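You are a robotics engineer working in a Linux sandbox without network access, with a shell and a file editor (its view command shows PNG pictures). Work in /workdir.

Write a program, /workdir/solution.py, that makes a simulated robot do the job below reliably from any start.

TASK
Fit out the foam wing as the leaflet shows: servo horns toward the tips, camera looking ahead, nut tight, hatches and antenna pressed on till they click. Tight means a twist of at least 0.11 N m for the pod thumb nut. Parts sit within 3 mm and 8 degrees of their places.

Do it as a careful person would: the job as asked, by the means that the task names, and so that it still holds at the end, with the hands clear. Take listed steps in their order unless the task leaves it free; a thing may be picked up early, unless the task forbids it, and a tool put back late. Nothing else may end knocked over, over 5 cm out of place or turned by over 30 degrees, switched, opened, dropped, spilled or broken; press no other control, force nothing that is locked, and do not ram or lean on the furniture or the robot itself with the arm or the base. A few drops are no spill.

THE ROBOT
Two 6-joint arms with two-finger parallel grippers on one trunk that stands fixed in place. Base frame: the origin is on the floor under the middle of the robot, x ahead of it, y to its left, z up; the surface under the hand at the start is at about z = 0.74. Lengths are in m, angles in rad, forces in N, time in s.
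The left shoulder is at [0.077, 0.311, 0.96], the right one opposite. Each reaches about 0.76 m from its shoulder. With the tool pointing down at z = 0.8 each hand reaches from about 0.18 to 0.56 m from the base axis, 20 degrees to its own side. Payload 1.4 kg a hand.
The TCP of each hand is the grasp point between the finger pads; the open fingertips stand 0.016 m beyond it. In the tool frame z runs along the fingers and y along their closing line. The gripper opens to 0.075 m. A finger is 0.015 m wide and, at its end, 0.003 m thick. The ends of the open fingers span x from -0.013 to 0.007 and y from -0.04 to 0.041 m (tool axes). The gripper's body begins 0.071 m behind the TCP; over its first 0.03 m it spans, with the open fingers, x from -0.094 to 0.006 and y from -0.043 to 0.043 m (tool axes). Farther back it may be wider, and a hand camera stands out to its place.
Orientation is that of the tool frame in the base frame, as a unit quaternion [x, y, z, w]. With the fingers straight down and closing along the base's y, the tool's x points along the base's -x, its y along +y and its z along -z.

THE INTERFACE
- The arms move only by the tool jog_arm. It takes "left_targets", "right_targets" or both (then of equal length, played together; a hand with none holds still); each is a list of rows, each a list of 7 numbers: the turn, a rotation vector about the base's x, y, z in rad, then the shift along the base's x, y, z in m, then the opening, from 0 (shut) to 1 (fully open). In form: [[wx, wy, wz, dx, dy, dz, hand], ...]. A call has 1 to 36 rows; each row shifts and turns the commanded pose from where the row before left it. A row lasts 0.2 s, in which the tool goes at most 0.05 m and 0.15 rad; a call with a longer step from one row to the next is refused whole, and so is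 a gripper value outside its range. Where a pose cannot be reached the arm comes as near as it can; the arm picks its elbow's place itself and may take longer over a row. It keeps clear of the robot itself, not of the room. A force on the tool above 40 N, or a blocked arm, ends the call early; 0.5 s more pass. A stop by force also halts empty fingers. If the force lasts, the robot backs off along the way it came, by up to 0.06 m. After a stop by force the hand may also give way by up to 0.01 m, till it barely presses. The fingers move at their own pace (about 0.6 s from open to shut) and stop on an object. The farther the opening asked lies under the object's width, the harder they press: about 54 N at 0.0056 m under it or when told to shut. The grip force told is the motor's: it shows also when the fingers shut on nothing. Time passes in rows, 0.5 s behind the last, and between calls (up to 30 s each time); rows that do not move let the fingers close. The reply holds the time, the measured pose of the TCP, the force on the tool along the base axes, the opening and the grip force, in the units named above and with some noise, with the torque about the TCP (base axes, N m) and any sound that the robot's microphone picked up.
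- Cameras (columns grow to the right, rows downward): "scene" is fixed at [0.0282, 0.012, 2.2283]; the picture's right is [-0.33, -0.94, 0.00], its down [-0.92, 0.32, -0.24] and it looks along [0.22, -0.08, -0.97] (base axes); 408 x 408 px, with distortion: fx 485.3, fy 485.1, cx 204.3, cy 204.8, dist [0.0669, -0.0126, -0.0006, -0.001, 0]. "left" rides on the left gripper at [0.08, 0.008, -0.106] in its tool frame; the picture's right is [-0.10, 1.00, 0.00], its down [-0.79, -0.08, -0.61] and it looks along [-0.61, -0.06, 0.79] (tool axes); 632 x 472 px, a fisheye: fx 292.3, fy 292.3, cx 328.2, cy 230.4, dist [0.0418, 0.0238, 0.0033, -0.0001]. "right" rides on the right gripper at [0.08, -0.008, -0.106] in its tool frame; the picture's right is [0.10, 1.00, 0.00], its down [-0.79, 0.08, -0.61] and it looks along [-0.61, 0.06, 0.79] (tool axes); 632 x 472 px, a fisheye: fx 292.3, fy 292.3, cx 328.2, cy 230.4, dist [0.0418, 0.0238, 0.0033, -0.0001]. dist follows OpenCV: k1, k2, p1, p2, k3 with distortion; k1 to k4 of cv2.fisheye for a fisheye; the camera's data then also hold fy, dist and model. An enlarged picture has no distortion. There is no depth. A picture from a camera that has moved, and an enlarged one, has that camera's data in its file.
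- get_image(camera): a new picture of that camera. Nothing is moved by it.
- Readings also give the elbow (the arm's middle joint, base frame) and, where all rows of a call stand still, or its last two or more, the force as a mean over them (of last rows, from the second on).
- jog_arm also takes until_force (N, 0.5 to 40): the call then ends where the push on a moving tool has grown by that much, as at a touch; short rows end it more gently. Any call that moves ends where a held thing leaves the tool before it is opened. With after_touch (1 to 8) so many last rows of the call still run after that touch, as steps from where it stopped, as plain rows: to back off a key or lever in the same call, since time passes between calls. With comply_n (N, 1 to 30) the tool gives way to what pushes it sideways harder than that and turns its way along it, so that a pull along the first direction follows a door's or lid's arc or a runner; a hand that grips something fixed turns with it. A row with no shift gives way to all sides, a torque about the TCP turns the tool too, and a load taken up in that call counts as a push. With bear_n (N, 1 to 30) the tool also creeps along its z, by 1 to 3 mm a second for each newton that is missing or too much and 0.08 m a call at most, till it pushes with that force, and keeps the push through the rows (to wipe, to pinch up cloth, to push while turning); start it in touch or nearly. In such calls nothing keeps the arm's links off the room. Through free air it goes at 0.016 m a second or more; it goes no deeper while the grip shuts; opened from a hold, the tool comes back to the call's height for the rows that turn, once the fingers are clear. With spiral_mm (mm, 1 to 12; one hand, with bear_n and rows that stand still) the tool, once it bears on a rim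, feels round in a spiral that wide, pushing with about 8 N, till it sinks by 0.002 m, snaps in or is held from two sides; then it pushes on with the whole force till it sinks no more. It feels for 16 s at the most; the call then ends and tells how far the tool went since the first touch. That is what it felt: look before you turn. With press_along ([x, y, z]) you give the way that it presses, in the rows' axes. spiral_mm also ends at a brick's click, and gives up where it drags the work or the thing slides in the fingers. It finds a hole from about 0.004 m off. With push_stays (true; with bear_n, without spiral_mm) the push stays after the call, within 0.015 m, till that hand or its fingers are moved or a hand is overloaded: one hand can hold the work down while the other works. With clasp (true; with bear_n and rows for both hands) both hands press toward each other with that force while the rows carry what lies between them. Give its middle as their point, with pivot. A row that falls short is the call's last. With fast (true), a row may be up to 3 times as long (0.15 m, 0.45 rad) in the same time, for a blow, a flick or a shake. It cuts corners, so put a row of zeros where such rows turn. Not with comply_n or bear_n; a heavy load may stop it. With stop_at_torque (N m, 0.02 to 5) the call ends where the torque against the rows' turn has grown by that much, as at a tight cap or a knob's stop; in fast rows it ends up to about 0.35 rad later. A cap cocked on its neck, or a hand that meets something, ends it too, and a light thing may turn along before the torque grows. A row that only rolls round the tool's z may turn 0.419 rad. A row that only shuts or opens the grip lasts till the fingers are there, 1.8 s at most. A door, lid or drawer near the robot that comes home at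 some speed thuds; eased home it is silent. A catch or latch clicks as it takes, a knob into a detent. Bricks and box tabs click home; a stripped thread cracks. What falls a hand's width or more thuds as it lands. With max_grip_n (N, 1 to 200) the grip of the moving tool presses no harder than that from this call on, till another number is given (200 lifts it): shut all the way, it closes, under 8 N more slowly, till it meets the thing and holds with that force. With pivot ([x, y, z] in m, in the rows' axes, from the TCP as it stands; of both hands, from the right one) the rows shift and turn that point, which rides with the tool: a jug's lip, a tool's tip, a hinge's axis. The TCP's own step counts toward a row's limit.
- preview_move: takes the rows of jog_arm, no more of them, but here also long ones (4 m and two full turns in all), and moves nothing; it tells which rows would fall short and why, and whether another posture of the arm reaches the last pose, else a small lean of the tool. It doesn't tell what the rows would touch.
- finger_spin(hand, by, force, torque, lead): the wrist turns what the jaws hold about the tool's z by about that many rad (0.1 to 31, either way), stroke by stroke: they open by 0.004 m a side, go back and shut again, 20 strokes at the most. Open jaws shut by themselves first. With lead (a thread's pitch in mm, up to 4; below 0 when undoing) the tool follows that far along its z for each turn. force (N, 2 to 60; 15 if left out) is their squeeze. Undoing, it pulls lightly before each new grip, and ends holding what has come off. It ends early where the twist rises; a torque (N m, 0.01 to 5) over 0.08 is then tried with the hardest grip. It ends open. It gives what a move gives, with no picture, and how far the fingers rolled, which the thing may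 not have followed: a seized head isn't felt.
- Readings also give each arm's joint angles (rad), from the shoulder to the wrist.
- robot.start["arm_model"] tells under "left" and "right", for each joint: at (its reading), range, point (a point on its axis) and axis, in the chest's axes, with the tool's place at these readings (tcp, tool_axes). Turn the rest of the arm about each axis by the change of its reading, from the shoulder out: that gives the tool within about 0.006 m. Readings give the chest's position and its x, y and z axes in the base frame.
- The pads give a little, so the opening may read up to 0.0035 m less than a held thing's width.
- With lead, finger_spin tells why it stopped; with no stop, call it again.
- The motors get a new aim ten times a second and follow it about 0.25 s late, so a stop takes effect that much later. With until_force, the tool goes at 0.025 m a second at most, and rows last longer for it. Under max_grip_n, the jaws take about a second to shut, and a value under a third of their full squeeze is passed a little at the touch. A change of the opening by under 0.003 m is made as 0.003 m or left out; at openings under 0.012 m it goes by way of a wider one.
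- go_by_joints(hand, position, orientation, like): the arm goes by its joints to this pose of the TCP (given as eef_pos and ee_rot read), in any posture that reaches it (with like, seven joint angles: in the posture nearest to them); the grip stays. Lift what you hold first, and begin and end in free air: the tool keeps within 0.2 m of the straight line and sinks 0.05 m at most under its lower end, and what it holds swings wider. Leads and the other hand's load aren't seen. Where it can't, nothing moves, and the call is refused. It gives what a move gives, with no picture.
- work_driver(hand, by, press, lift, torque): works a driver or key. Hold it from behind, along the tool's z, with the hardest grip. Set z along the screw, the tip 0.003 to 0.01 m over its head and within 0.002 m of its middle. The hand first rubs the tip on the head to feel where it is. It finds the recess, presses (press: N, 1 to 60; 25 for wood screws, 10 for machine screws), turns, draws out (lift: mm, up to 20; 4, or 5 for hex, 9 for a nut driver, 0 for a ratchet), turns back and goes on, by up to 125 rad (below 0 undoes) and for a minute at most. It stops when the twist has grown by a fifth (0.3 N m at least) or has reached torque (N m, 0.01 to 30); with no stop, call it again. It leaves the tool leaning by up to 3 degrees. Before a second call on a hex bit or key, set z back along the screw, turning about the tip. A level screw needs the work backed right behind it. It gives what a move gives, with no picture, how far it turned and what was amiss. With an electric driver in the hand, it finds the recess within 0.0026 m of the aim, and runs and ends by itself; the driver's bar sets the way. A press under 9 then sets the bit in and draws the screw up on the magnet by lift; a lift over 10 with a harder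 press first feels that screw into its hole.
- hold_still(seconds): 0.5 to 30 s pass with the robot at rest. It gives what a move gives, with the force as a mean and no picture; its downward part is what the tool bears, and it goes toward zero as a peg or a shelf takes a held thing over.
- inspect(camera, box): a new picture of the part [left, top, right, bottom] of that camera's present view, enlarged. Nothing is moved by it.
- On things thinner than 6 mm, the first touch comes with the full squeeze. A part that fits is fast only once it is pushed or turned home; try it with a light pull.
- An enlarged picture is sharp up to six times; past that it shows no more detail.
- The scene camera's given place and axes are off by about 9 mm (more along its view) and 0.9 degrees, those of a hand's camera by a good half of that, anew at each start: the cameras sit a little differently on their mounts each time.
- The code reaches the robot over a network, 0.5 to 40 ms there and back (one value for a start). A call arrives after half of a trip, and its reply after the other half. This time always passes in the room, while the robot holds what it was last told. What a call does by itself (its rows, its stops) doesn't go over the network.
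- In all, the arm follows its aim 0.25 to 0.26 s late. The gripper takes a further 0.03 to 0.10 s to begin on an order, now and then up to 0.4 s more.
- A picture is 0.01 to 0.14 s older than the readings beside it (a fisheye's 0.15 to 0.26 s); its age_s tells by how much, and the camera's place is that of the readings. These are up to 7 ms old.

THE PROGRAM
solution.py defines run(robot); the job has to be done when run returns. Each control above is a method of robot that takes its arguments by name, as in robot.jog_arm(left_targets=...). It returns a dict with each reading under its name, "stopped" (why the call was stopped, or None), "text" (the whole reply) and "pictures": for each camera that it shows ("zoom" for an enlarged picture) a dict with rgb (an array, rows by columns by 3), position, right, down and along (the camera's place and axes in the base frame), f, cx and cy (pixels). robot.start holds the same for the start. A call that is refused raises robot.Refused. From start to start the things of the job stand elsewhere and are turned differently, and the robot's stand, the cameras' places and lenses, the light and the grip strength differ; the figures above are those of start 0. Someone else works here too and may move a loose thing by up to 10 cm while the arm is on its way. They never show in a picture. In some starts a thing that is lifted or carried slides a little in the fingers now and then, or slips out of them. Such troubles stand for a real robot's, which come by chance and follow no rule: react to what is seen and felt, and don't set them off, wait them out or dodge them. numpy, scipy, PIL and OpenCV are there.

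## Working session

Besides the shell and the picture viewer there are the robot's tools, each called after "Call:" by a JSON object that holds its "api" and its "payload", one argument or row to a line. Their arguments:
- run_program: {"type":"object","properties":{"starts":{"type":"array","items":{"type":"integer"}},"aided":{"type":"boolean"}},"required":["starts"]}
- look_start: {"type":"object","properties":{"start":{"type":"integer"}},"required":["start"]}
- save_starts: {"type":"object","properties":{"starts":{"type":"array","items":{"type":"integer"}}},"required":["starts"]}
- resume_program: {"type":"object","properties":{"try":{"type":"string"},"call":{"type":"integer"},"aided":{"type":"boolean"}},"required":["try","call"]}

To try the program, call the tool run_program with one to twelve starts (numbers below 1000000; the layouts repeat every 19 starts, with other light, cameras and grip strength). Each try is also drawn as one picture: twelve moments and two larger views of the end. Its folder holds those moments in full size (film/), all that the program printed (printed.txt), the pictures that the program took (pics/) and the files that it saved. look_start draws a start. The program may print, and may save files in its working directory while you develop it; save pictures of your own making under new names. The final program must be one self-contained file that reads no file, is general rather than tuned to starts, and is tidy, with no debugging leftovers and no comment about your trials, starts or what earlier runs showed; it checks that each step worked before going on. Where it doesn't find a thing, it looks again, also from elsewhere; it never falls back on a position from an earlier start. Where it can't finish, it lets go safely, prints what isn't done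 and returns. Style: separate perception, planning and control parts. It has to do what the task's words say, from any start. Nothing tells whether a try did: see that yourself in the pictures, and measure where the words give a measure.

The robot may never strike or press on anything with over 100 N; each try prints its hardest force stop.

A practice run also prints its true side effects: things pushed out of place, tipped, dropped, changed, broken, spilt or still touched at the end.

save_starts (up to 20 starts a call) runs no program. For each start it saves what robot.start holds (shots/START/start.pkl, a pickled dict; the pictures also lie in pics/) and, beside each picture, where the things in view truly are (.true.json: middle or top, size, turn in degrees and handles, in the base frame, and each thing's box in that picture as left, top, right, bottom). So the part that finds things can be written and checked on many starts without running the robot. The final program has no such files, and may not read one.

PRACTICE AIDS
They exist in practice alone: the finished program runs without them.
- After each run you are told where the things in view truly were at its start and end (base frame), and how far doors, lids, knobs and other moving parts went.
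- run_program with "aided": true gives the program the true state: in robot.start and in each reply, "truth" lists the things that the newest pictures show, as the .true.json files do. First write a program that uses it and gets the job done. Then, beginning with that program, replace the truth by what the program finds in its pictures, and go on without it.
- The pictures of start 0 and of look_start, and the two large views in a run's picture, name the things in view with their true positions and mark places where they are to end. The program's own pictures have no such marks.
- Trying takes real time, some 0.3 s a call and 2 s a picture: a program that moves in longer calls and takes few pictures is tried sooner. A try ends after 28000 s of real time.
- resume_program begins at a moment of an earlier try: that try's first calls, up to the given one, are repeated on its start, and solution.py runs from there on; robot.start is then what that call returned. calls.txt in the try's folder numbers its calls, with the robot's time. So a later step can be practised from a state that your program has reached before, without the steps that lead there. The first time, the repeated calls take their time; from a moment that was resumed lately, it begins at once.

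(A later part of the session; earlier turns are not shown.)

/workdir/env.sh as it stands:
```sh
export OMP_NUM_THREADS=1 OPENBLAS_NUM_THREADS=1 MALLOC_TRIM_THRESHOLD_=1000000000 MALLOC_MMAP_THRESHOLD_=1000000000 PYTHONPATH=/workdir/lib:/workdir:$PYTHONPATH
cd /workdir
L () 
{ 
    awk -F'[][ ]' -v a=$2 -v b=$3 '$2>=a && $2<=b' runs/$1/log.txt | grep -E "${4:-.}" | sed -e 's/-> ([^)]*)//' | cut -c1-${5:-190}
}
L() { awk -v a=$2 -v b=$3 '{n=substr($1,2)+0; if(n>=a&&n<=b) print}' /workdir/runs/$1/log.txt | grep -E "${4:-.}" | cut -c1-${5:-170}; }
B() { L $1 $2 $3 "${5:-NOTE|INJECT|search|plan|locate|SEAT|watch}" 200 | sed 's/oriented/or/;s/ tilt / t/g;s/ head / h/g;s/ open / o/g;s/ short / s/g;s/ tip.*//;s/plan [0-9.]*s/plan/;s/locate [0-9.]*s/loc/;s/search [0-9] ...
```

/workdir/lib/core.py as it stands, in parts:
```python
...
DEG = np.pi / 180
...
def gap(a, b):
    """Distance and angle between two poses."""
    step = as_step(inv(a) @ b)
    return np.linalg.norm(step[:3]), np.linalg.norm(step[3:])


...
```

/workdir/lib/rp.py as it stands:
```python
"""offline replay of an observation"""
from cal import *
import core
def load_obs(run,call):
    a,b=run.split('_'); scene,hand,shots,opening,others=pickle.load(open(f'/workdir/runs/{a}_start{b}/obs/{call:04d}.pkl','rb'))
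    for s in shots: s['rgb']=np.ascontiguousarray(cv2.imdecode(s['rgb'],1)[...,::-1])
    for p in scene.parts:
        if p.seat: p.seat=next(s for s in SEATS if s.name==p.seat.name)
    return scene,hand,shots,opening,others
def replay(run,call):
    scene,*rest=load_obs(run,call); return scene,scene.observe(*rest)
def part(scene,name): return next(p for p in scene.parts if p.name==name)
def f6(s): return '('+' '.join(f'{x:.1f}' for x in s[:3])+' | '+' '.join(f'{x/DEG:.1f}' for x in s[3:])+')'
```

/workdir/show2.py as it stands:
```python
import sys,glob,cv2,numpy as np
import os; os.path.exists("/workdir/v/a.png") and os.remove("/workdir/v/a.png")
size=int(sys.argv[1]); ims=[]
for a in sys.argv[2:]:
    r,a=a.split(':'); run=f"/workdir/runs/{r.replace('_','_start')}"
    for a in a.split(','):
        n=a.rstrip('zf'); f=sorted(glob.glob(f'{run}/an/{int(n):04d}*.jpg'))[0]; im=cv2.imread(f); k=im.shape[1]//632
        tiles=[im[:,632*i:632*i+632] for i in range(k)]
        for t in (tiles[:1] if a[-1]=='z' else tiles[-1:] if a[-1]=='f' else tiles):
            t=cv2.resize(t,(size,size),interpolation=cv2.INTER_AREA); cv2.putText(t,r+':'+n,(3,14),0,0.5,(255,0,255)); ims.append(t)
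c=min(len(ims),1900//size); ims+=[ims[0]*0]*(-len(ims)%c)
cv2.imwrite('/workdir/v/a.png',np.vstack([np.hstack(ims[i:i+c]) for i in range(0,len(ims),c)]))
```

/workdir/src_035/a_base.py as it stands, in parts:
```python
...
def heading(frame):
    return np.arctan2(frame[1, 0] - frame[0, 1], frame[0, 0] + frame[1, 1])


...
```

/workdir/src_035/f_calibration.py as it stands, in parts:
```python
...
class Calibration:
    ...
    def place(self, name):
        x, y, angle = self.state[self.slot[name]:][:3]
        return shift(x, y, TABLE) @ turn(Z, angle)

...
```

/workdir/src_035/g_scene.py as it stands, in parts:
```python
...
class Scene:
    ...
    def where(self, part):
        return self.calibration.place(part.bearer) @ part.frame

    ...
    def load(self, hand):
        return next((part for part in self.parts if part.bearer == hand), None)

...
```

View /workdir/v/a.png

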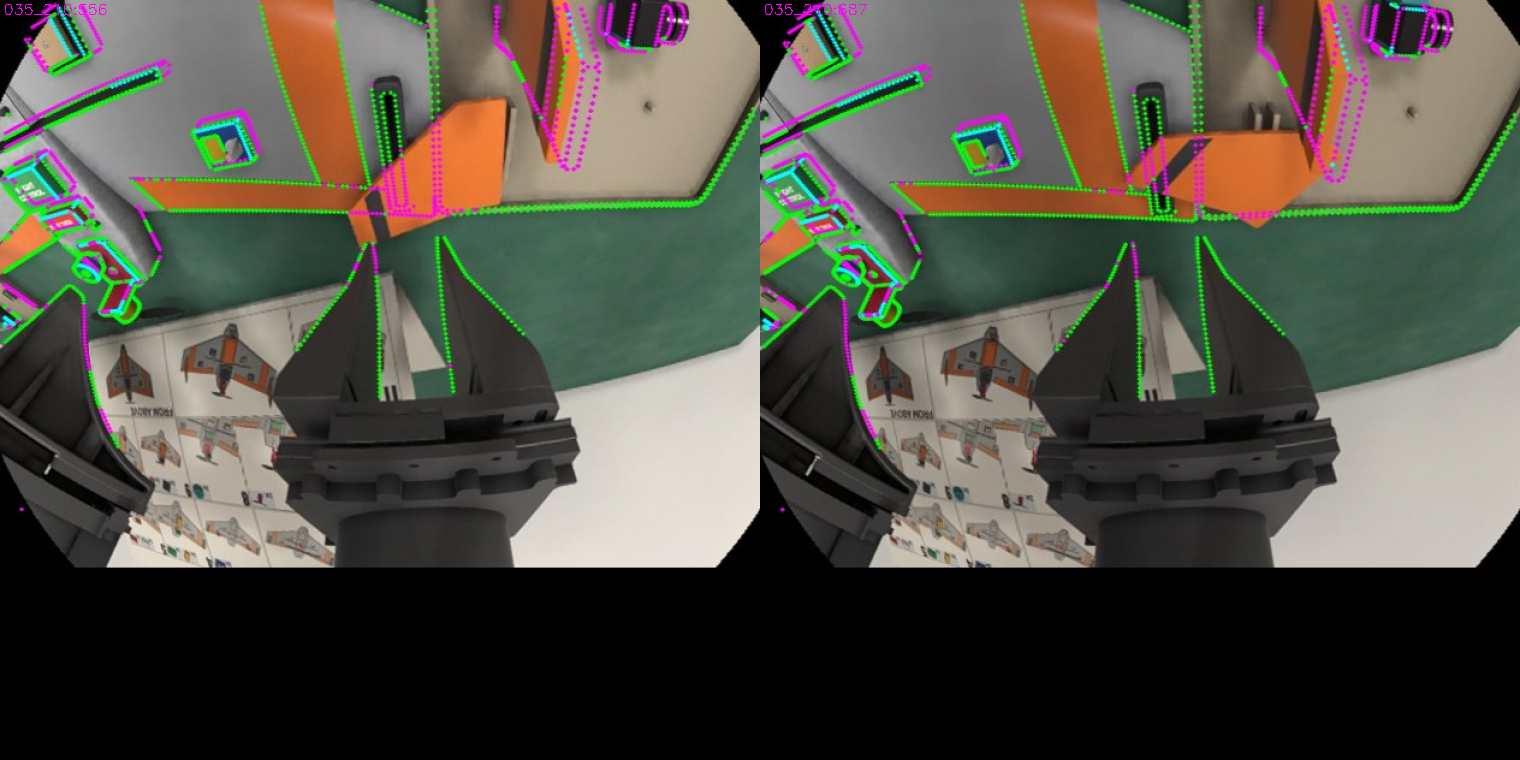

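```bash
cd /workdir; source env.sh; cat > t36.py <<'EOF'
"""moves of wing and trays through a run"""
from rp import *
import glob,sys
for run in sys.argv[1:]:
    last={}; out=[]
    for f in sorted(glob.glob('runs/%s_start%s/obs/*'%tuple(run.split('_')))):
        with open(f,'rb') as h: sc=pickle.load(h)[0]
        for n in sc.calibration.known:
            p=sc.calibration.place(n)
            if n in last and max(gap(p,last[n])*np.array([1,150]))>12: out.append(f"{int(f[-8:-4])}:{n[0]}({(p-last[n])[0,3]:.0f},{(p-last[n])[1,3]:.0f},{(heading(p)-heading(last[n]))/DEG:.0f})")
            last[n]=p
    print(run,' '.join(out))
EOF
python3 t36.py $(for k in $(seq 200 211); do echo 035_$k; done)
```

```text
035_200 33:g(25,-0,-0) 315:w(-8,10,-0) 496:w(15,-5,-2)
035_201 36:g(27,-1,-1) 46:w(61,-1,-1)
035_202 27:w(-59,0,3)
035_203 
035_204 20:w(16,7,2) 33:g(29,1,-0) 44:w(42,1,-1) 643:w(-59,-7,-17) 669:w(51,-1,17)
035_205 40:w(-106,7,1) 643:w(-11,-4,-0)
035_206 
035_207 
035_208 12:w(-2,-1,-6)
035_209 
035_210 465:w(-6,-40,-14) 473:g(29,-59,-16) 856:w(6,16,3) 864:w(-8,-15,-3)
035_211 30:w(-56,0,-5)
```

```bash
cd /workdir; source env.sh; L 035_start210 444 476 . 150 | grep -v lettering | head -50
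```

```text
[444 544s] look L wing (-2.1 -1.1 -0.4 | -0.1 0.1 0.8)
[444 544s] SEAT satellite receiver True out -0.7 0.80 (0.5 -0.1 -0.8 | 0.1 -0.1 0.1) TRUE (-10.0 72.0 22.0) yaw -90 tilt 0 z [13, 30]
[444 544s] ===== motor pod real 1304s cpu 104s mem 242
[444 544s] plan 0.7s motor pod motor pod 1.2 left tilt 30 head 3 open 31 short 0.0 > left tilt 30 head 1 open 26 short 0.0 tip (32.6 0.0 12.4) w 21.8
[445 550s] L 16r (127.7 288.0 7.1) -> (477.8 302.7 824.3) F (0.2 -0.4 0.3) w31.0    
[447 550s] look L wing (-0.7 -3.2 2.6 | -0.7 -0.1 -0.3)
[447 550s] locate 3.0s pod True 0.78 (0.3 -1.5 1.0 | 0.0 -0.0 0.3) up 1.00 oriented True
[448 555s] L 3r (8.0 1.6 -41.5) -> (480.9 302.5 785.4) F (0.1 0.1 0.0) w31.0    
[449 556s] L 2r (3.3 0.0 -9.5) -> (486.1 303.6 777.6) F (-0.7 0.6 1.3) w31.0    
[450 557s] L 3r (-1.8 -1.1 -8.0) -> (482.7 302.4 768.7) F (-2.0 -0.8 -0.2) w31.0    
[451 557s] L 1r (1.5 0.1 1.2) -> (485.9 302.2 770.3) F (1.2 -0.1 0.2) w31.0    
[452 558s] L 1r (-1.6 0.4 -0.6) -> (485.2 302.2 769.6) F (0.3 -0.7 -0.3) w31.0    
[453 559s] L 1r (0.0 0.0 0.0) -> (485.6 302.4 769.7) F (-0.3 -0.2 0.8) w20.9    
[454 560s] L 4r (-0.5 0.0 45.3) -> (481.2 302.0 809.3) F (-0.4 0.0 -0.4) w20.9    
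[455 563s] L 9r (8.5 -363.7 15.8) -> (505.3 -48.8 828.0) F (-2.1 2.3 -0.1) w20.9  rel (1.9 1.2 34.6 | -0.1 -0.4 0.1)  
[457 563s] look L NO WING (0.2 0.9 -0.7 | 0.3 0.0 0.2) load 0.78 (0.0 -0.1 -0.4 | -0.7 0.2 -0.9) rel (1.8 1.6 34.4 | 0.3 -0.1 1.5) TRUE (121.6 74.1 75
[458 570s] L 17r (-228.1 581.9 124.3) -> (266.6 506.7 959.0) F (1.5 1.1 1.3) w20.9    
[459 574s] R 12r (81.0 442.8 -15.7) -> (337.3 -67.7 946.9) F (-1.2 -0.4 -0.4) w75.1    
[461 574s] look R NO WING (-0.1 0.9 0.3 | 0.2 0.1 -0.1)
[461 574s] NOTE the pod cannot be put in as it is held
[462 581s] R 12r (-81.0 -446.6 12.9) -> (266.4 -507.6 958.5) F (-0.7 1.2 -0.8) w75.1    
[463 588s] L 24r (-3.0 -470.0 -161.1) -> (273.0 59.7 797.7) F (0.4 0.1 -0.3) w20.9    
[465 588s] look L wing (3.2 3.3 -1.8 | 0.4 -0.3 0.2) load 0.73 (0.1 0.0 -0.1 | 0.3 0.0 0.1)  
[466 590s] L 3r (-3.0 -0.2 -20.2) -> (269.3 58.7 777.9) F (-0.8 0.1 -0.1) w20.9    
[467 591s] L 3r (1.2 1.4 -10.2) -> (268.8 59.8 768.4) F (-0.4 -0.2 0.4) w20.9    
[468 592s] L 3r (1.5 0.3 -4.1) -> (269.5 59.9 765.6) F (0.4 -0.8 2.4) w20.9    
[469 593s] L 1r (0.0 0.0 0.0) -> (269.8 59.7 765.6) F (-0.5 -0.4 0.6) w43.9    
[470 595s] L 4r (-0.5 0.4 45.4) -> (269.1 61.2 805.6) F (0.2 -0.3 -0.3) w43.9    
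[470 595s] plan 0.1s motor pod motor pod 3.0 left tilt 45 head -135 open 31 short 0.0 > left tilt 45 head -13 open 26 short 0.0 tip (33.9 0.0 17.9) w 
[471 596s] L 2r (14.7 14.7 10.4) -> (284.7 72.9 819.8) F (-0.3 0.1 -1.1) w31.0    
[473 596s] look L wing (1.4 -0.1 0.0 | -0.1 -0.4 -0.1)
[473 596s] locate 3.0s pod True 0.65 (1.8 0.2 0.1 | -0.0 0.0 -0.3) up 1.00 oriented True
[474 600s] L 2r (-14.2 -11.6 -34.6) -> (273.4 61.4 787.6) F (0.9 0.2 -0.1) w31.0    
[475 602s] L 3r (-1.7 0.0 -12.5) -> (269.8 60.3 774.8) F (0.8 -0.1 0.5) w31.0    
[476 602s] L 2r (2.0 1.2 -5.6) -> (270.9 61.0 768.7) F (0.5 -0.4 -0.8) w31.0    
```

```bash
cd /workdir; source env.sh; grep "search" runs/035_start210/log.txt | cut -c1-220 | head; python3 - <<'EOF'
from rp import *
for c in (447,457):
    sc=load_obs('035_210',c)[0]
    for p in sc.parts:
        if p.name in('fin','pod','camera'): print(c,p.name,p.bearer,round(p.score,2),None if not p.bearer else (sc.where(p)[:3,3].round(),sc.where(p)[:3,2].round(2)))
EOF
python3 show2.py 700 035_210:447f,457f
```

```text
[8 8s] search 10s servo:0.65 servo:0.68 batte:0.79 autop:0.75 recei:0.84 motor:0.73 trans:0.70 satel:0.77 pod:0.88 camer:0.68 fin:0.53 fin:0.53
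[16 27s] search 2s spar:0.92 nut:0.69 tail :0.71 nose :0.78 anten:0.64*
[74 114s] search 1s servo:0.77
[955 1233s] search 2s fin:0.00
[958 1241s] search 2s fin:0.00
[961 1248s] search 3s fin:0.00
[964 1255s] search 3s fin:0.00
[967 1262s] search 2s fin:0.00
[970 1268s] search 2s fin:0.00
[974 1278s] search 0s fin:0.00
447 pod gear tray 0.88 (array([460., 302., 743.]), array([0., 0., 1.]))
447 camera gear tray 0.68 (array([419., 269., 742.]), array([0., 0., 1.]))
447 fin gear tray 0.53 (array([407., 214., 744.]), array([-0.07, -0.  ,  1.  ]))
447 fin gear tray 0.53 (array([407., 214., 744.]), array([-0.07, -0.  ,  1.  ]))
457 pod left 0.75 (array([ 36.,   0., 750.]), array([-0.5 , -0.01, -0.86]))
457 camera gear tray 0.68 (array([417., 269., 743.]), array([0., 0., 1.]))
457 fin gear tray 0.53 (array([407., 214., 744.]), array([-0.07, -0.  ,  1.  ]))
457 fin gear tray 0.53 (array([407., 214., 744.]), array([-0.07, -0.  ,  1.  ]))
```

View /workdir/v/a.png

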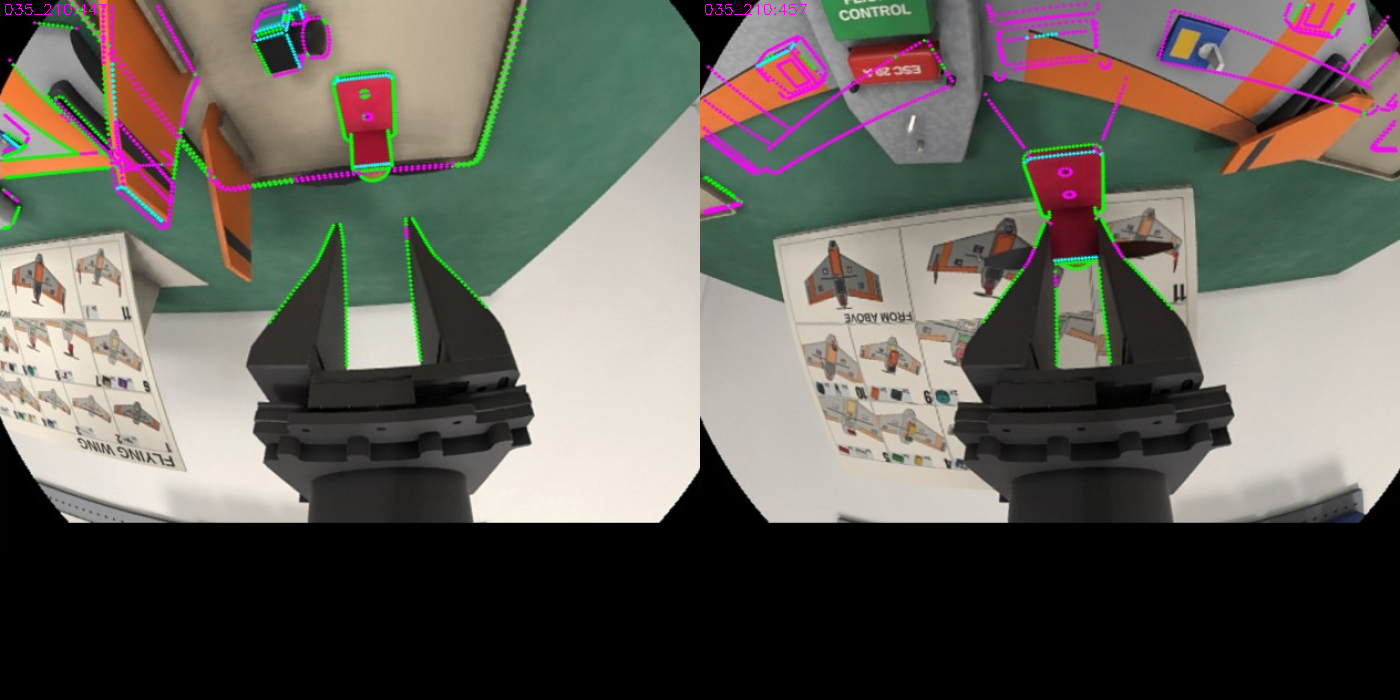

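```bash
cd /workdir; source env.sh; sed -n 135,293p src/i_plan.py
```

```text
        self.symmetries, self.rated = kind.symmetries if kind else [np.eye(4)], {}
        frames = frame @ np.array(self.symmetries)
        self.bounds = self.reach_cost(frames[:, None] @ np.array([family.tools[0] for family in families]), 0.1)
        self.bound = self.bounds.min(0)

    def reach_cost(self, tools, leniency=0.0):
        margin = self.calibration.margin(self.hand, raised(tools, RAISES[[0, -1]])).min(-1) + leniency
        tilt, skew_grip = np.arccos(np.clip(-tools[..., 2, 2], -1, 1)), np.abs(tools[..., 2, 1])
        cost = 0.8 * (tilt / (45 * DEG)) ** 2 + 40 * np.maximum(0.3 - margin, 0) ** 2 + 2 * skew_grip
        fits = (margin > (LEAST_MARGIN if self.taking or self.least_room > 0 else -0.03)) & (skew_grip < 0.6) & (tilt < 80 * DEG)
        if self.seat:
            lean = -np.sign(tools[..., 2, 0]) * tilt / DEG
            fits &= (lean > self.seat.leans[0]) & (lean < self.seat.leans[1])
        return np.where(fits, cost, np.inf)

    def options(self, width, tool):
        """The (opening, offset of letting go, cost) to choose from."""
        if self.taking:
            return [(max(width + 2 * slack, 12), np.eye(4), 0) for slack in (4.5, 2.8)]
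        if self.seat:
            heights = np.linspace(0, self.seat.caught, 1 + math.ceil(self.seat.caught / 1.8))
            heights = np.r_[heights, self.seat.caught + np.array([1.5, 3])] if self.least_room < 0 else heights
            offsets = [(shift(0, 0, height), 0.5 * share + share ** 4) for height, share in zip(heights, heights / self.seat.caught)]
        elif self.kind.topples and self.frame[2, 2] > 0.9:
            offsets = [(np.eye(4), 0)]
        else:
            offsets = [(np.eye(4), 0), (shift(0, 0, 5), 1.7)]
            offsets += [(shift(0, 0, 2) @ tipped(self.kind, self.frame, tool), 1.5)] if tool[2, 2] > -0.8 else []
        return [(max(width + 4, 12), *entry) for entry in offsets]

    def rate(self, number):
        """For each grasp of a family its cost here and the hold that has this cost."""
        if number not in self.rated:
            family = self.families[number]
            costs, holds = np.full(len(family.tools), np.inf), [None] * len(family.tools)
            for index in np.argsort(self.bounds[:, number])[:8]:
                if self.bounds[index, number] + 0.3 >= costs.min():
                    break
                symmetry = self.symmetries[index]
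                for opening, offset, extra in self.options(family.width, self.frame @ symmetry @ family.tools[0]):
                    tools = offset @ self.frame @ symmetry @ family.tools
                    cost = self.reach_cost(tools) + extra + self.planner.misgivings(self.hand, tools)
                    cost[cost < costs] += self.room_cost(tools[cost < costs], opening, family.width)
                    for better in np.flatnonzero(cost < costs):
                        costs[better] = cost[better]
                        holds[better] = Hold(self.hand, self.frame, symmetry, family.tools[better], family.width, opening, offset,
                                             self.least_room)
            self.rated[number] = costs, holds
        return self.rated[number]

    def room_cost(self, tools, opening, width):
        if not len(tools):
            return 0
        kinematics = self.calibration.kinematics[self.hand]
        room = self.obstacles.room_for_arm(kinematics, tools, opening, 4)
        if (free := room > self.least_room).any():
            sweep = raised(tools[free], RAISES[1:], way_out(tools[0]))
            room[free] = np.minimum(room[free], self.obstacles.room_for_arm(kinematics, sweep, opening, 4).min(-1))
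        room = np.minimum(room, (opening - width) / 2) if self.taking else room
        return np.where(room > self.least_room, (4 - room) ** 2 / 7, np.inf)

    def least(self, number):
        return (self.rate(number)[0] + self.families[number].costs).min()

    def least_with(self, extras, limit):
        """The least cost here, if it is under a limit, with an extra cost for each family."""
        best = np.inf
        for number in np.argsort(self.bound + extras):
            if self.bound[number] + extras[number] < min(best, limit):
                best = min(best, self.least(number) + extras[number])
        return best


def best_carry(source, target, limit=np.inf):
    """The cheapest carry from one site to another that costs less than `limit`."""
    best = Carry(limit)
    bounds = source.bound + target.bound + [family.costs[0] for family in source.families]
    for number in np.argsort(bounds):
        if bounds[number] >= best.cost:
            break
        if source.least(number) + target.bound[number] < best.cost:
            (take_costs, takes), (leave_costs, leaves) = source.rate(number), target.rate(number)
            costs = take_costs + leave_costs + source.families[number].costs
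            if costs.min() < best.cost:
                best = Carry(costs.min(), takes[costs.argmin()], leaves[costs.argmin()], target.seat)
    return best if best.take else Carry()


def cheapest(carries):
    return min(carries, key=lambda carry: carry.cost, default=Carry())


def leaned(foot, wing, step):
    """The move that turns about a point and shifts by a step given in the wing's axes."""
    frame = pose(foot, wing[:3, :3])
    return frame @ from_step(step) @ inv(frame)


def slot_axes(seat):
    """The directions along and across a slot."""
    return np.eye(2) if seat.kind == "fin" else np.eye(2)[::-1]


def way_in(seat, corner):
    """The lean of a part, and the offsets from its seat, with which it comes to the seat's mouth.  It
    dips into a pocket with one corner, and into a slot with one end."""
    body = KINDS[seat.kind].shape.solids[0]
    if seat.fit == "pocket":
        dip = np.minimum((CORNER_DEPTH / 2 - corner * np.array(seat.rise) / 2) / (body.high[:2] - 1), 15 * DEG)
        aside, heights = -2 * corner, (9, 4, 1.7 - 0.65 * body.radius)
    elif seat.fit == "slot":
        along = slot_axes(seat)[0]
        dip, aside, heights = along * (7 if seat.kind == "fin" else 3) * DEG, -4 * corner * along, (12, 6)
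    else:
        dip, aside, heights = np.zeros(2), np.zeros(2), (9, 4, 1.5)
    return np.r_[-corner[1] * dip[1], corner[0] * dip[0], 0], [np.r_[aside, seat.rim + height] for height in heights]


class Planner:
    """Chooses hands, grasps, stops and routes for the scene as it is known."""
    DETOUR = 2.5        # what setting a part down on the way costs
    HANDOVER = 4.5      # what passing it from hand to hand costs

    def __init__(self, scene):
        self.scene, self.calibration = scene, scene.calibration
        self.shunned = []       # the holds that have not worked

    def misgivings(self, hand, tools):
        """What some poses cost for being at the place of one that has not worked, and the more if they are like it."""
        costs = np.zeros(len(tools))
        for hold in self.shunned:
            near = np.linalg.norm(tools[:, :3, 3] - hold.tool[:3, 3], axis=1) < 30
            alike = np.einsum("nij,ij->n", tools[:, :3, :3], hold.tool[:3, :3]) > 1 + 2 * math.cos(20 * DEG)
            costs += (hold.hand == hand) * near * (0.8 + 2.5 * alike)
        return costs

    def obstacles(self, *left_out):
        return Obstacles(self.scene.furniture() + self.scene.lying(*left_out))

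    def sites(self, part, frame, obstacles, taking, seat=None, least_room=LEAST_ROOM):
        return [Site(self, hand, part.kind, grasp_families(part.name), frame, obstacles, taking, seat, least_room) for hand in HANDS]

    def plan(self, part, seat):
        """The first carry of the cheapest way to bring a lying part to its seat."""
        obstacles = self.obstacles(part)
        sources = self.sites(part, self.scene.where(part), obstacles, True)
        targets = self.sites(part, self.scene.wing @ seat.frame, obstacles, False, seat)
        best = cheapest(map(best_carry, sources, targets))
        if best.cost > 2 * self.DETOUR:
            best = cheapest([best, self.by_way_of_stop(part, seat, sources, targets, best.cost - self.DETOUR)])
        if best.cost > self.HANDOVER + 3:
            best = cheapest([best, self.by_way_of_hand(part, seat, sources, best.cost - self.HANDOVER)])
        if not best.take:
            sources = self.sites(part, self.scene.where(part), obstacles, True, least_room=GRAZING)
            best = self.by_way_of_hand(part, seat, sources, np.inf)
            if not (best.take and part.kind.thin):
                best = cheapest([best, self.by_way_of_stop(part, seat, sources, targets, best.cost - self.DETOUR)])
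        return best
```

```bash
cd /workdir; source env.sh; sed -n 371,538p src/i_plan.py; sed -n 562,579p src/i_plan.py; grep -n "^LIKELY\|SURE.* = " src/*.py
```

```text
    def corner_for(self, hold, seat, corner):
        """The corner of a seat to dip into: the given one, unless the arm cannot lean that way."""
        def margin(corner):
            step = np.r_[2 * corner, seat.rim - hold.short, way_in(seat, corner)[0]]
            tool = leaned(hold.frame[:3, 3], self.scene.wing, step) @ hold.tool
            return min(self.calibration.margin(hold.hand, tool), 0.1)

        return max(corner * np.array([(1, 1), (-1, -1), (1, -1), (-1, 1)]), key=margin)

    def widest(self, part, hold):
        """How wide the fingers can open to leave a part."""
        sweep, kinematics = raised(hold.tool, RAISES, way_out(hold.tool)), self.calibration.kinematics[hold.hand]
        openings = np.minimum(hold.opening + np.array([18, 10, 4, 0]), FULL_OPENING)
        rooms = [self.obstacles(part).room_for_arm(kinematics, sweep, opening, 4).min() for opening in openings]
        return next(opening for opening, room in zip(openings, rooms) if room > min(2.5, rooms[-1] - 0.3))

    def free_sockets(self):
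        return [seat for seat in SEATS if seat.kind == "fin" and self.scene.occupant(seat) is None]

    def socket_for(self, part, width):
        """A free socket in which a fin, which does not stand by itself, can be left as it is now held; or None."""
        costs = [(self.leaving(part, width, self.scene.wing @ seat.frame, self.obstacles(), seat)[0], seat)
                 for seat in self.free_sockets() if part.name == "fin"]
        return min((pair for pair in costs if pair[0] < 7), key=lambda pair: pair[0], default=(0, None))[1]

    def put_aside(self, part, width):
        """A hold with which a part, as it is now held, can be set down somewhere; or None."""
        obstacles = self.obstacles()
        stops = self.table_stops(part, obstacles, 3) + ([] if part.taken_from is None else [(part.taken_from, 0.6)])
        for spot, angle in itertools.product(self.free_spots(part, obstacles, 3), range(0, 360, 45)):
            frame = turn(Z, angle * DEG) @ DOWNWARD @ part.frame        # on a corner, to fall over as it will
            lowest = min(apply(frame, part.kind.shape.corners)[:, 2].min(), -TIP)
            stops.append((shift(*(spot - apply(frame, part.kind.centre))[:2], spot[2] - lowest) @ frame, 3))
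        choices = [self.leaving(part, width, frame, obstacles) + (extra,) for frame, extra in stops]
        return min(choices, key=lambda choice: choice[0] + 3 * choice[2], default=(0, None))[1]

    def table_stops(self, part, obstacles, count):
        """Poses in which a part can be set down, each with a cost."""
        kind = part.kind
        stops = [(kind.resting(down, angle * DEG, *spot), 0 if down[2] < -0.99 else 0.5, spot[2])
                 for spot in self.free_spots(part, obstacles, count) for down in kind.rests[part.name == "fin":]
                 for angle in np.arange(0, 360 / (kind.turns if abs(down[2]) > 0.99 else 1), 22.5)]
        return [(frame, cost) for frame, cost, floor in stops
                if obstacles.room(apply(frame, kind.shape.skin) * (1, 1, 0) + (floor + 6) * Z, 0, 5) > 4.9]

    def free_spots(self, part, obstacles, count):
        """Free places between the trays where both arms reach well, and places in the trays.  What
        could roll off the table is kept in a tray."""
        corners = np.vstack([apply(frame, TRAY.corners) for _, frame in self.scene.trays()])
        hull = ConvexHull(corners[:, :2]).equations
        spots = table_grid(TABLE + 0.0, 15).reshape(-1, 3)
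        spots = spots[(spots[:, :2] @ hull[:, :2].T + hull[:, 2]).max(1) < 8]
        bases = [kinematics.base for kinematics in self.calibration.kinematics.values()]
        reach = np.max([np.linalg.norm(spots - base, axis=1) for base in bases], 0)
        areas = [] if part.kind.topples else [(spots[np.argsort(reach + 3 * np.maximum(270 - spots[:, 0], 0))], count)]
        for _, frame in self.scene.trays():
            spots = apply(frame, np.array(list(itertools.product(range(-105, 106, 15), range(-45, 46, 15), [TRAY_FLOOR]))))
            reach = np.min([np.linalg.norm(spots - base, axis=1) for base in bases], 0)
            areas.append((spots[np.argsort(np.abs(reach - 420) + 0.5 * np.abs(spots[:, 1] - frame[1, 3]))], 3 if part.kind.topples else 1))
        radius = min(np.linalg.norm((part.kind.shape.corners - part.kind.spot)[:, :2], axis=1).max(), 30) + 12
        rings, chosen = np.vstack([circle(0, 0, 5.5, share * radius, 16) for share in (0.3, 0.65, 1)]), []
        for spots, count in areas:
            limit = len(chosen) + count
            for spot in spots[obstacles.room(spots[:, None] + rings, 0, 5) > 4.9]:
                if len(chosen) < limit and all(np.linalg.norm(spot - other) > 55 for other in chosen):
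                    chosen.append(spot)
        return chosen

    def by_way_of_stop(self, part, seat, sources, targets, limit):
        """A carry to a stop from which further carries lead to the seat.  A fin, which does not stand
        by itself, can stop in the other fin's socket."""
        obstacles = self.obstacles(part)
        stops = [(frame, extra + 3 * (part.name == "fin"), None) for frame, extra in self.table_stops(part, obstacles, 6)]
        stops += [(self.scene.wing @ other.frame, 0, other) for other in self.free_sockets() if part.name == "fin" and other is not seat]
        least = [[np.array([site.least(number) if bound < 6 else np.inf for number, bound in enumerate(site.bound)])
                  for site in ends] for ends in (sources, targets)]
        sites = [self.sites(part, frame, obstacles, False, socket) for frame, _, socket in stops]
        if not sites:
            return Carry()
        reach, extras = np.array([[site.bound for site in pair] for pair in sites]), np.array([stop[1] for stop in stops])
        into, onward = ((reach + ends).min((1, 2)) for ends in least)
        further = np.full(len(stops), np.inf)       # the least cost from a stop by way of more stops
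        for _ in range(2):
            via = (reach + (extras + np.minimum(onward, further))[:, None, None]).min(0) + 2 * self.DETOUR
            further = (reach + via + [family.costs[0] for family in sources[0].families]).min((1, 2))
        bounds, best = into + extras + np.minimum(onward, further), Carry(limit)
        for number in np.argsort(bounds)[:60]:
            if bounds[number] + 0.4 >= best.cost:
                break
            first = cheapest(map(best_carry, sources, sites[number]))
            if first.take:
                again, limit = self.sites(part, stops[number][0], obstacles, True), best.cost - first.cost
                rest = cheapest(best_carry(*ends, limit) for ends in zip(again, targets)).cost
                if further[number] < onward[number]:
                    rest = min(rest, *(site.least_with(costs, limit) for site, costs in zip(again, via)))
                first.cost += extras[number] + rest
                best = cheapest([best, first])
        return Carry(best.cost + self.DETOUR, best.take, best.leave, best.seat) if best.take else Carry()

    def pose_costs(self, hand, tools, opening, lift, others=()):
        """The costs of some poses of a tool that is to be free from `lift` over them."""
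        kinematics = self.calibration.kinematics[hand]
        margin = self.calibration.margin(hand, raised(tools, RAISES[[0, -1]])).min(-1)
        room = self.obstacles().room_for_arm(kinematics, shift(0, 0, lift) @ tools, opening, 7)
        distance = Obstacles(others).room_for_arm(kinematics, shift(0, 0, 30) @ tools, opening, 40)
        costs = 40 * np.maximum(0.3 - margin, 0) ** 2 + (7 - room) / 3 + (40 - distance) / 15
        return np.where((margin > LEAST_MARGIN) & (room > 2) & (distance > 12), costs, np.inf)

    def pointing(self, hand, point, turns):
        """Poses of a tool, for a list of (lean, roll) in degrees, whose shut fingertips lie on a point."""
        place = shift(*point) @ self.facing(hand, point)
        return np.array([place @ turn(Y, -lean * DEG) @ turn(Z, roll * DEG) @ TIP_DOWN for lean, roll in turns])

    def touch(self, point):
        """A hand and a pose of its tool, as upright as can be, whose shut fingertips lie on a point."""
        turns, choices = list(itertools.product((0, 10, 20, 30, 45), range(-90, 91, 30))), []
        costs = np.array([(tilt / 15) ** 2 + abs(roll) / 150 for tilt, roll in turns])
        for hand in HANDS:
            tools = self.pointing(hand, point, turns)
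            choices += zip(costs + self.pose_costs(hand, tools, 0, 9), tools, itertools.repeat(hand))
        cost, tool, hand = min(choices, key=lambda choice: choice[0])
        return (hand, tool) if cost < np.inf else (None, None)

    def nudge(self, part):
        """A hand, a pose of its tool with shut fingertips on a part that cannot be taken where it lies,
        and the shift by which it draws the part to a better place; or None."""
        frame, obstacles = self.scene.where(part), self.obstacles(part)
        skin, shifts = apply(frame, part.kind.shape.skin), []
        for angle, length in itertools.product(np.arange(12) * 30 * DEG, (20, 50, 90, 140)):
            way = length * np.array([math.cos(angle), math.sin(angle), 0])
            rooms = obstacles.room(skin + 3 * Z + np.linspace(0, 1, 8)[:, None, None] * way, 0, 2)
            if rooms[1:].min() >= min(rooms[0], 1):
                sites = self.sites(part, shift(*way) @ frame, obstacles, True)
                shifts.append((min(site.least_with(np.zeros(len(site.families)), 6) for site in sites) + length / 150, way))
        tops = skin[:, :2] * 0.7 + 0.3 * apply(frame, part.kind.centre)[:2]
        depths = [part.kind.shape.entries(apply(inv(frame), (*top, TABLE + 150)), -frame[2:3, :3]).min() for top in tops]
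        tops = np.c_[tops, TABLE + 150 - np.array(depths)][np.isfinite(depths)]
        turns, best = list(itertools.product(range(0, 61, 10), range(-105, 106, 15))), (np.inf, None)
        for cost, way in sorted(shifts, key=lambda pair: pair[0])[:4]:
            point = tops[(tops @ (unit(way) - Z)).argmax()]
            for hand in HANDS:
                tools = self.pointing(hand, point, turns)
                costs = sum(self.pose_costs(hand, shift(*share * way) @ tools, 0, 7) for share in (0, 0.5, 1))
                costs += np.array([tilt / 30 for tilt, _ in turns]) + 3 * cost
                best = min(best, (costs.min(), (hand, tools[costs.argmin()], way)), key=lambda pair: pair[0])
        return best[1]

    def facing(self, hand, point):
        """The turn that takes x to the direction from an arm's base to a point."""
        return turn(Z, math.atan2(*(point - self.calibration.kinematics[hand].base)[1::-1]))

    def rolls(self, hand, tool, way, opening, others):
        """The poses of a tool rolled round the stud, as far as it can go one way; 1 is the way that tightens."""
        axis, kinematics = self.scene.wing @ shift(STUD_X, 0, 0), self.calibration.kinematics[hand]
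        tools = np.array([axis @ turn(Z, -way * angle) @ inv(axis) @ tool for angle in np.arange(45) * ROLL_STEP])
        obstacles = self.obstacles(*[part for part in self.scene.parts if part.name == "nut"])
        room = obstacles.room_for_arm(kinematics, shift(0, 0, 4) @ tools, opening, 4)
        distance = Obstacles(others).room_for_arm(kinematics, shift(0, 0, 15) @ tools, opening, 12)
        free = (self.calibration.margin(hand, tools) > 0.16) & (room > 2) & (distance >= min(distance[0] - 1, 10))
        return tools[:max(np.argmin(np.r_[free, False]), 1)]

    def stroke(self, hand, height, others=()):
        """The poses through which a hand turns the nut, which stands at a height over its seat, in one go."""
        point = apply(self.scene.wing @ NUT_SEAT.frame, (0, 0, max(height, 0.8) + 4.5))
        tools = self.pointing(hand, point, [(15, 0), (24, 0), (33, 0)])
        strokes = [np.array([*self.rolls(hand, tool, -1, 20, others)[:0:-1], *self.rolls(hand, tool, 1, 20, others)]) for tool in tools]
        return max(strokes, key=lambda stroke: min(len(stroke), 30))


    def sliding(self, name, goal):
        """How a hand takes the wing by its fuselage, or a tray by its rim, and slides it to a pose."""
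        start = self.calibration.place(name)
        if name == "wing":
            places = [shift(x, 0, 13) for x in ((-93, 88) if goal[0, 3] < start[0, 3] else (88, -93))]
            costs, width, leans = (0, 2.0), FUSELAGE_WIDTH, range(-45, 46, 15)
        else:
            places = [shift(x, y, TRAY_FLOOR + 1.4) for x in range(-120, 121, 30) for y in (-91.5, 91.5)]
            costs, width, leans = [abs(place[0, 3] - 60) / 150 for place in places], 3.0, [0]
        families = [Grasps((place @ turn(Y, lean * DEG) @ turn(Z, flip) @ TIP_DOWN)[None], np.array([cost]), width)
                    for place, cost in zip(places, costs) for lean in leans for flip in (0, np.pi)]
        before = self.obstacles()
        with self.calibration.supposing(name, goal):
            after = self.obstacles()
        return cheapest(best_carry(*[Site(self, hand, None, families, frame, obstacles, True)
                                     for frame, obstacles in ((start, before), (goal, after))]) for hand in HANDS).take

src/e_search.py:256:CERTAIN, SURE, LIKELY = 0.66, 0.56, 0.42      # scores of a part that has been seen
```

```bash
cd /workdir; source env.sh; L 035_start204 612 650 . 150 | grep -v lettering | head -50
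```

```text
[612 837s] R 1r (0.0 0.0 0.0) -> (382.2 -427.1 763.3) F (0.5 0.9 0.4) w16.1    
[613 838s] R 4r (-0.0 0.0 45.4) -> (379.4 -425.9 805.1) F (0.2 0.0 -0.2) w16.1    
[614 843s] R 21r (-75.1 -45.8 18.8) -> (307.4 -474.2 822.8) F (0.5 -0.6 0.6) w16.1    
[616 843s] look R wing (-2.1 -1.9 0.8 | 0.4 -0.4 0.1) load 0.64 (-1.1 -0.0 0.8 | 0.5 -0.8 0.6)  
[617 851s] L 25r (29.7 -845.6 -88.9) -> (338.7 -315.8 872.5) F (2.1 0.3 0.4) w74.9    
[619 851s] look L NO WING (0.5 0.2 -1.7 | -0.0 -0.2 0.1)
[620 854s] L 5r (-116.8 101.9 122.1) -> (207.4 -221.3 979.1) F (0.9 -1.7 0.3) w74.9    
[622 854s] look L NO WING (0.0 0.0 -0.0 | -0.0 -0.0 0.0)
[623 860s] L 21r (81.8 747.2 -30.2) -> (261.8 512.9 958.5) F (-1.4 -0.4 -1.2) w74.9    
[624 861s] R 3r (-1.6 4.8 -21.2) -> (302.6 -469.3 802.6) F (0.7 -0.1 0.7) w16.1    
[625 862s] R 3r (1.2 -1.0 -8.6) -> (304.0 -469.2 794.6) F (-0.3 -0.4 -0.3) w16.1    
[626 863s] R 3r (-0.1 -1.1 -3.9) -> (304.8 -469.5 794.5) F (-0.3 -0.5 1.8) w16.1    
[627 864s] R 1r (0.0 0.0 0.0) -> (304.9 -469.7 792.6) F (-0.2 -0.8 -0.1) w39.2    
[628 866s] R 4r (-0.0 0.1 45.9) -> (303.9 -466.4 835.3) F (0.0 -0.7 -0.2) w39.2    
[628 866s] plan 0.2s antenna antenna 0.3 right tilt 0 head 0 open 27 short 0.0 > right tilt 0 head -1 open 22 short 0.0 tip (-1.0 0.0 27.2) w 17.6
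[629 872s] R 30r (8.1 -0.9 5.2) -> (314.9 -469.2 843.4) F (0.6 -0.4 0.8) w26.2    
[631 872s] look R NO WING (0.3 1.6 -0.4 | -0.7 0.6 0.2)
[631 872s] locate 0.1s antenna True 0.74 (2.0 1.0 2.2 | -0.0 0.0 6.3) up 1.00 oriented True
[632 876s] R 2r (-1.5 0.5 -37.8) -> (311.4 -469.2 806.7) F (-0.8 0.6 0.6) w26.2    
[633 877s] R 2r (2.1 2.0 -11.3) -> (313.6 -467.5 794.3) F (-0.2 -0.2 -1.1) w26.2    
[634 878s] R 2r (-0.1 0.4 -4.9) -> (311.5 -467.6 788.5) F (-1.0 1.3 0.9) w26.2    
[635 878s] R 1r (2.0 0.4 1.0) -> (313.6 -467.1 789.4) F (0.3 -0.1 0.1) w26.2    
[636 879s] R 1r (0.0 0.0 0.0) -> (313.8 -467.3 789.4) F (-0.4 -0.9 1.3) w16.1    
[637 880s] R 4r (-0.1 0.1 45.4) -> (311.9 -465.8 833.3) F (1.0 -0.8 -1.2) w16.1    
[638 883s] R 10r (17.7 293.4 7.7) -> (325.6 -173.6 839.4) F (-0.5 -0.8 0.2) w16.1  rel (-0.1 -0.2 29.3 | 0.3 -0.1 0.1)  
[640 883s] look R NO WING (0.0 0.1 -0.0 | -0.0 0.0 0.0) load 0.71 (-0.2 -0.1 -0.1 | -0.5 0.6 -0.1) rel (-0.4 0.2 29.4 | 0.8 0.4 0.2) TRUE (65.6 -46.0 
[640 883s] ===== over antenna real 2068s cpu 165s mem 305
[641 893s] L 18r (33.9 -550.3 -111.0) -> (308.8 -20.4 849.7) F (1.7 -0.3 0.4) w74.9    
[643 893s] look L wing (-3.3 4.2 -2.2 | 0.7 0.3 -0.5)
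[643 893s] watch True (-1.2 -0.0 1.6 | 0.0 0.5 -0.0)
[644 899s] L 17r (-32.8 547.5 105.1) -> (261.4 505.9 955.3) F (-0.4 -0.3 -0.3) w74.9    
[645 901s] R 4r (-81.0 1.9 -11.1) -> (251.1 -177.9 831.1) F (-0.1 -0.1 -0.3) w16.1  rel (3.4 1.2 19.4 | 0.4 0.3 2.1)  
[647 901s] look R wing (1.0 -0.6 0.2 | -0.0 -0.1 -0.2) load 0.59 (0.2 0.1 0.0 | 0.0 0.0 -0.0) rel (4.3 0.5 19.6 | 0.3 0.2 2.0) TRUE (-6.8 -72.4 69.0) 
[648 903s] R 3r (-4.2 0.9 -7.7) -> (246.7 -176.1 825.2) F (0.4 -0.5 0.4) w16.1  rel (0.8 0.5 13.6 | 0.4 -0.1 2.2)  
[650 903s] look R wing (-0.2 -0.1 0.0 | -0.0 -0.0 0.0) load 0.49 (0.0 -0.0 -0.0 | 0.0 -0.0 0.0) rel (0.6 0.3 13.6 | 0.4 -0.2 2.2) TRUE (-9.9 -72.5 63.
```

```bash
cd /workdir; source env.sh; L 035_start204 590 612 . 150 | grep -v lettering | head -30; python3 show2.py 520 035_204:616f,619f,622f,631f,640f,643f
```

```text
[590 807s] R 3r (-3.7 4.9 -41.5) -> (389.7 -518.0 785.2) F (0.2 -0.8 -0.2) w26.9    
[591 808s] R 3r (0.7 -0.8 -12.0) -> (391.2 -519.0 771.6) F (-1.1 0.0 -0.2) w26.9    
[592 809s] R 2r (-0.5 0.5 -4.3) -> (391.8 -518.9 769.1) F (1.1 -0.7 0.4) w26.9    
[593 810s] R 1r (-1.1 0.4 -1.8) -> (389.7 -518.4 764.5) F (-0.5 0.5 -0.3) w26.9    
[594 810s] R 1r (0.9 -0.1 2.8) -> (390.1 -518.5 766.2) F (0.8 0.9 0.4) w26.9    
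[595 811s] R 1r (0.5 -0.0 1.1) -> (391.2 -519.0 767.3) F (0.1 -0.3 0.3) w26.9    
[596 812s] R 1r (0.0 0.0 0.0) -> (391.5 -519.0 767.3) F (-0.1 0.5 0.0) w16.4    
[597 813s] R 4r (-0.0 0.0 45.2) -> (389.1 -517.5 809.7) F (0.8 -0.7 -1.6) w16.4    
[598 817s] R 15r (-5.1 82.4 -16.5) -> (381.2 -436.8 796.8) F (-0.5 -0.7 0.0) w16.1    
[600 817s] look R NO WING (-0.6 0.1 0.1 | 0.2 0.2 0.0) load 0.56 (-0.3 0.2 -0.3 | -0.3 1.0 1.3)  
[601 820s] R 3r (-0.0 0.2 -22.6) -> (381.9 -437.4 775.9) F (1.3 0.0 -1.4) w16.1    
[602 821s] R 3r (-1.4 0.9 -9.4) -> (379.5 -435.4 767.1) F (-0.5 -0.6 0.9) w16.1    
[603 822s] R 3r (1.0 -1.2 -4.1) -> (379.7 -436.9 765.5) F (-0.4 -0.3 1.6) w16.1    
[604 824s] R 1r (0.0 0.0 0.0) -> (381.0 -437.5 765.4) F (0.4 -1.0 1.0) w39.2    
[605 825s] R 4r (2.8 -0.5 45.3) -> (380.8 -436.6 804.1) F (0.6 0.7 -1.0) w39.2    
[605 825s] plan 2.9s antenna table 5.0 right tilt 40 head -100 open 27 short 0.0 > right tilt 45 head 45 open 22 short 0.0 tip (-1.8 0.0 36.3) w 17.6
[606 833s] R 23r (4.5 20.9 9.9) -> (389.4 -416.2 816.8) F (0.4 0.0 -0.5) w26.2    
[608 833s] look R NO WING (1.5 -0.7 0.3 | -0.1 -0.2 -0.3)
[608 833s] locate 0.1s antenna True 0.70 (-0.7 -0.2 1.6 | 0.3 1.0 -0.1) up 0.07 oriented True
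[609 834s] R 2r (-7.3 -9.7 -37.9) -> (385.7 -426.9 781.3) F (0.0 -0.5 -0.2) w26.2    
[610 835s] R 3r (-3.0 0.5 -11.7) -> (381.6 -426.6 770.1) F (-0.8 0.8 -0.5) w26.2    
[611 836s] R 2r (0.7 0.2 -6.5) -> (382.1 -427.1 763.0) F (-1.1 -0.2 1.0) w26.2    
[612 837s] R 1r (0.0 0.0 0.0) -> (382.2 -427.1 763.3) F (0.5 0.9 0.4) w16.1    
```

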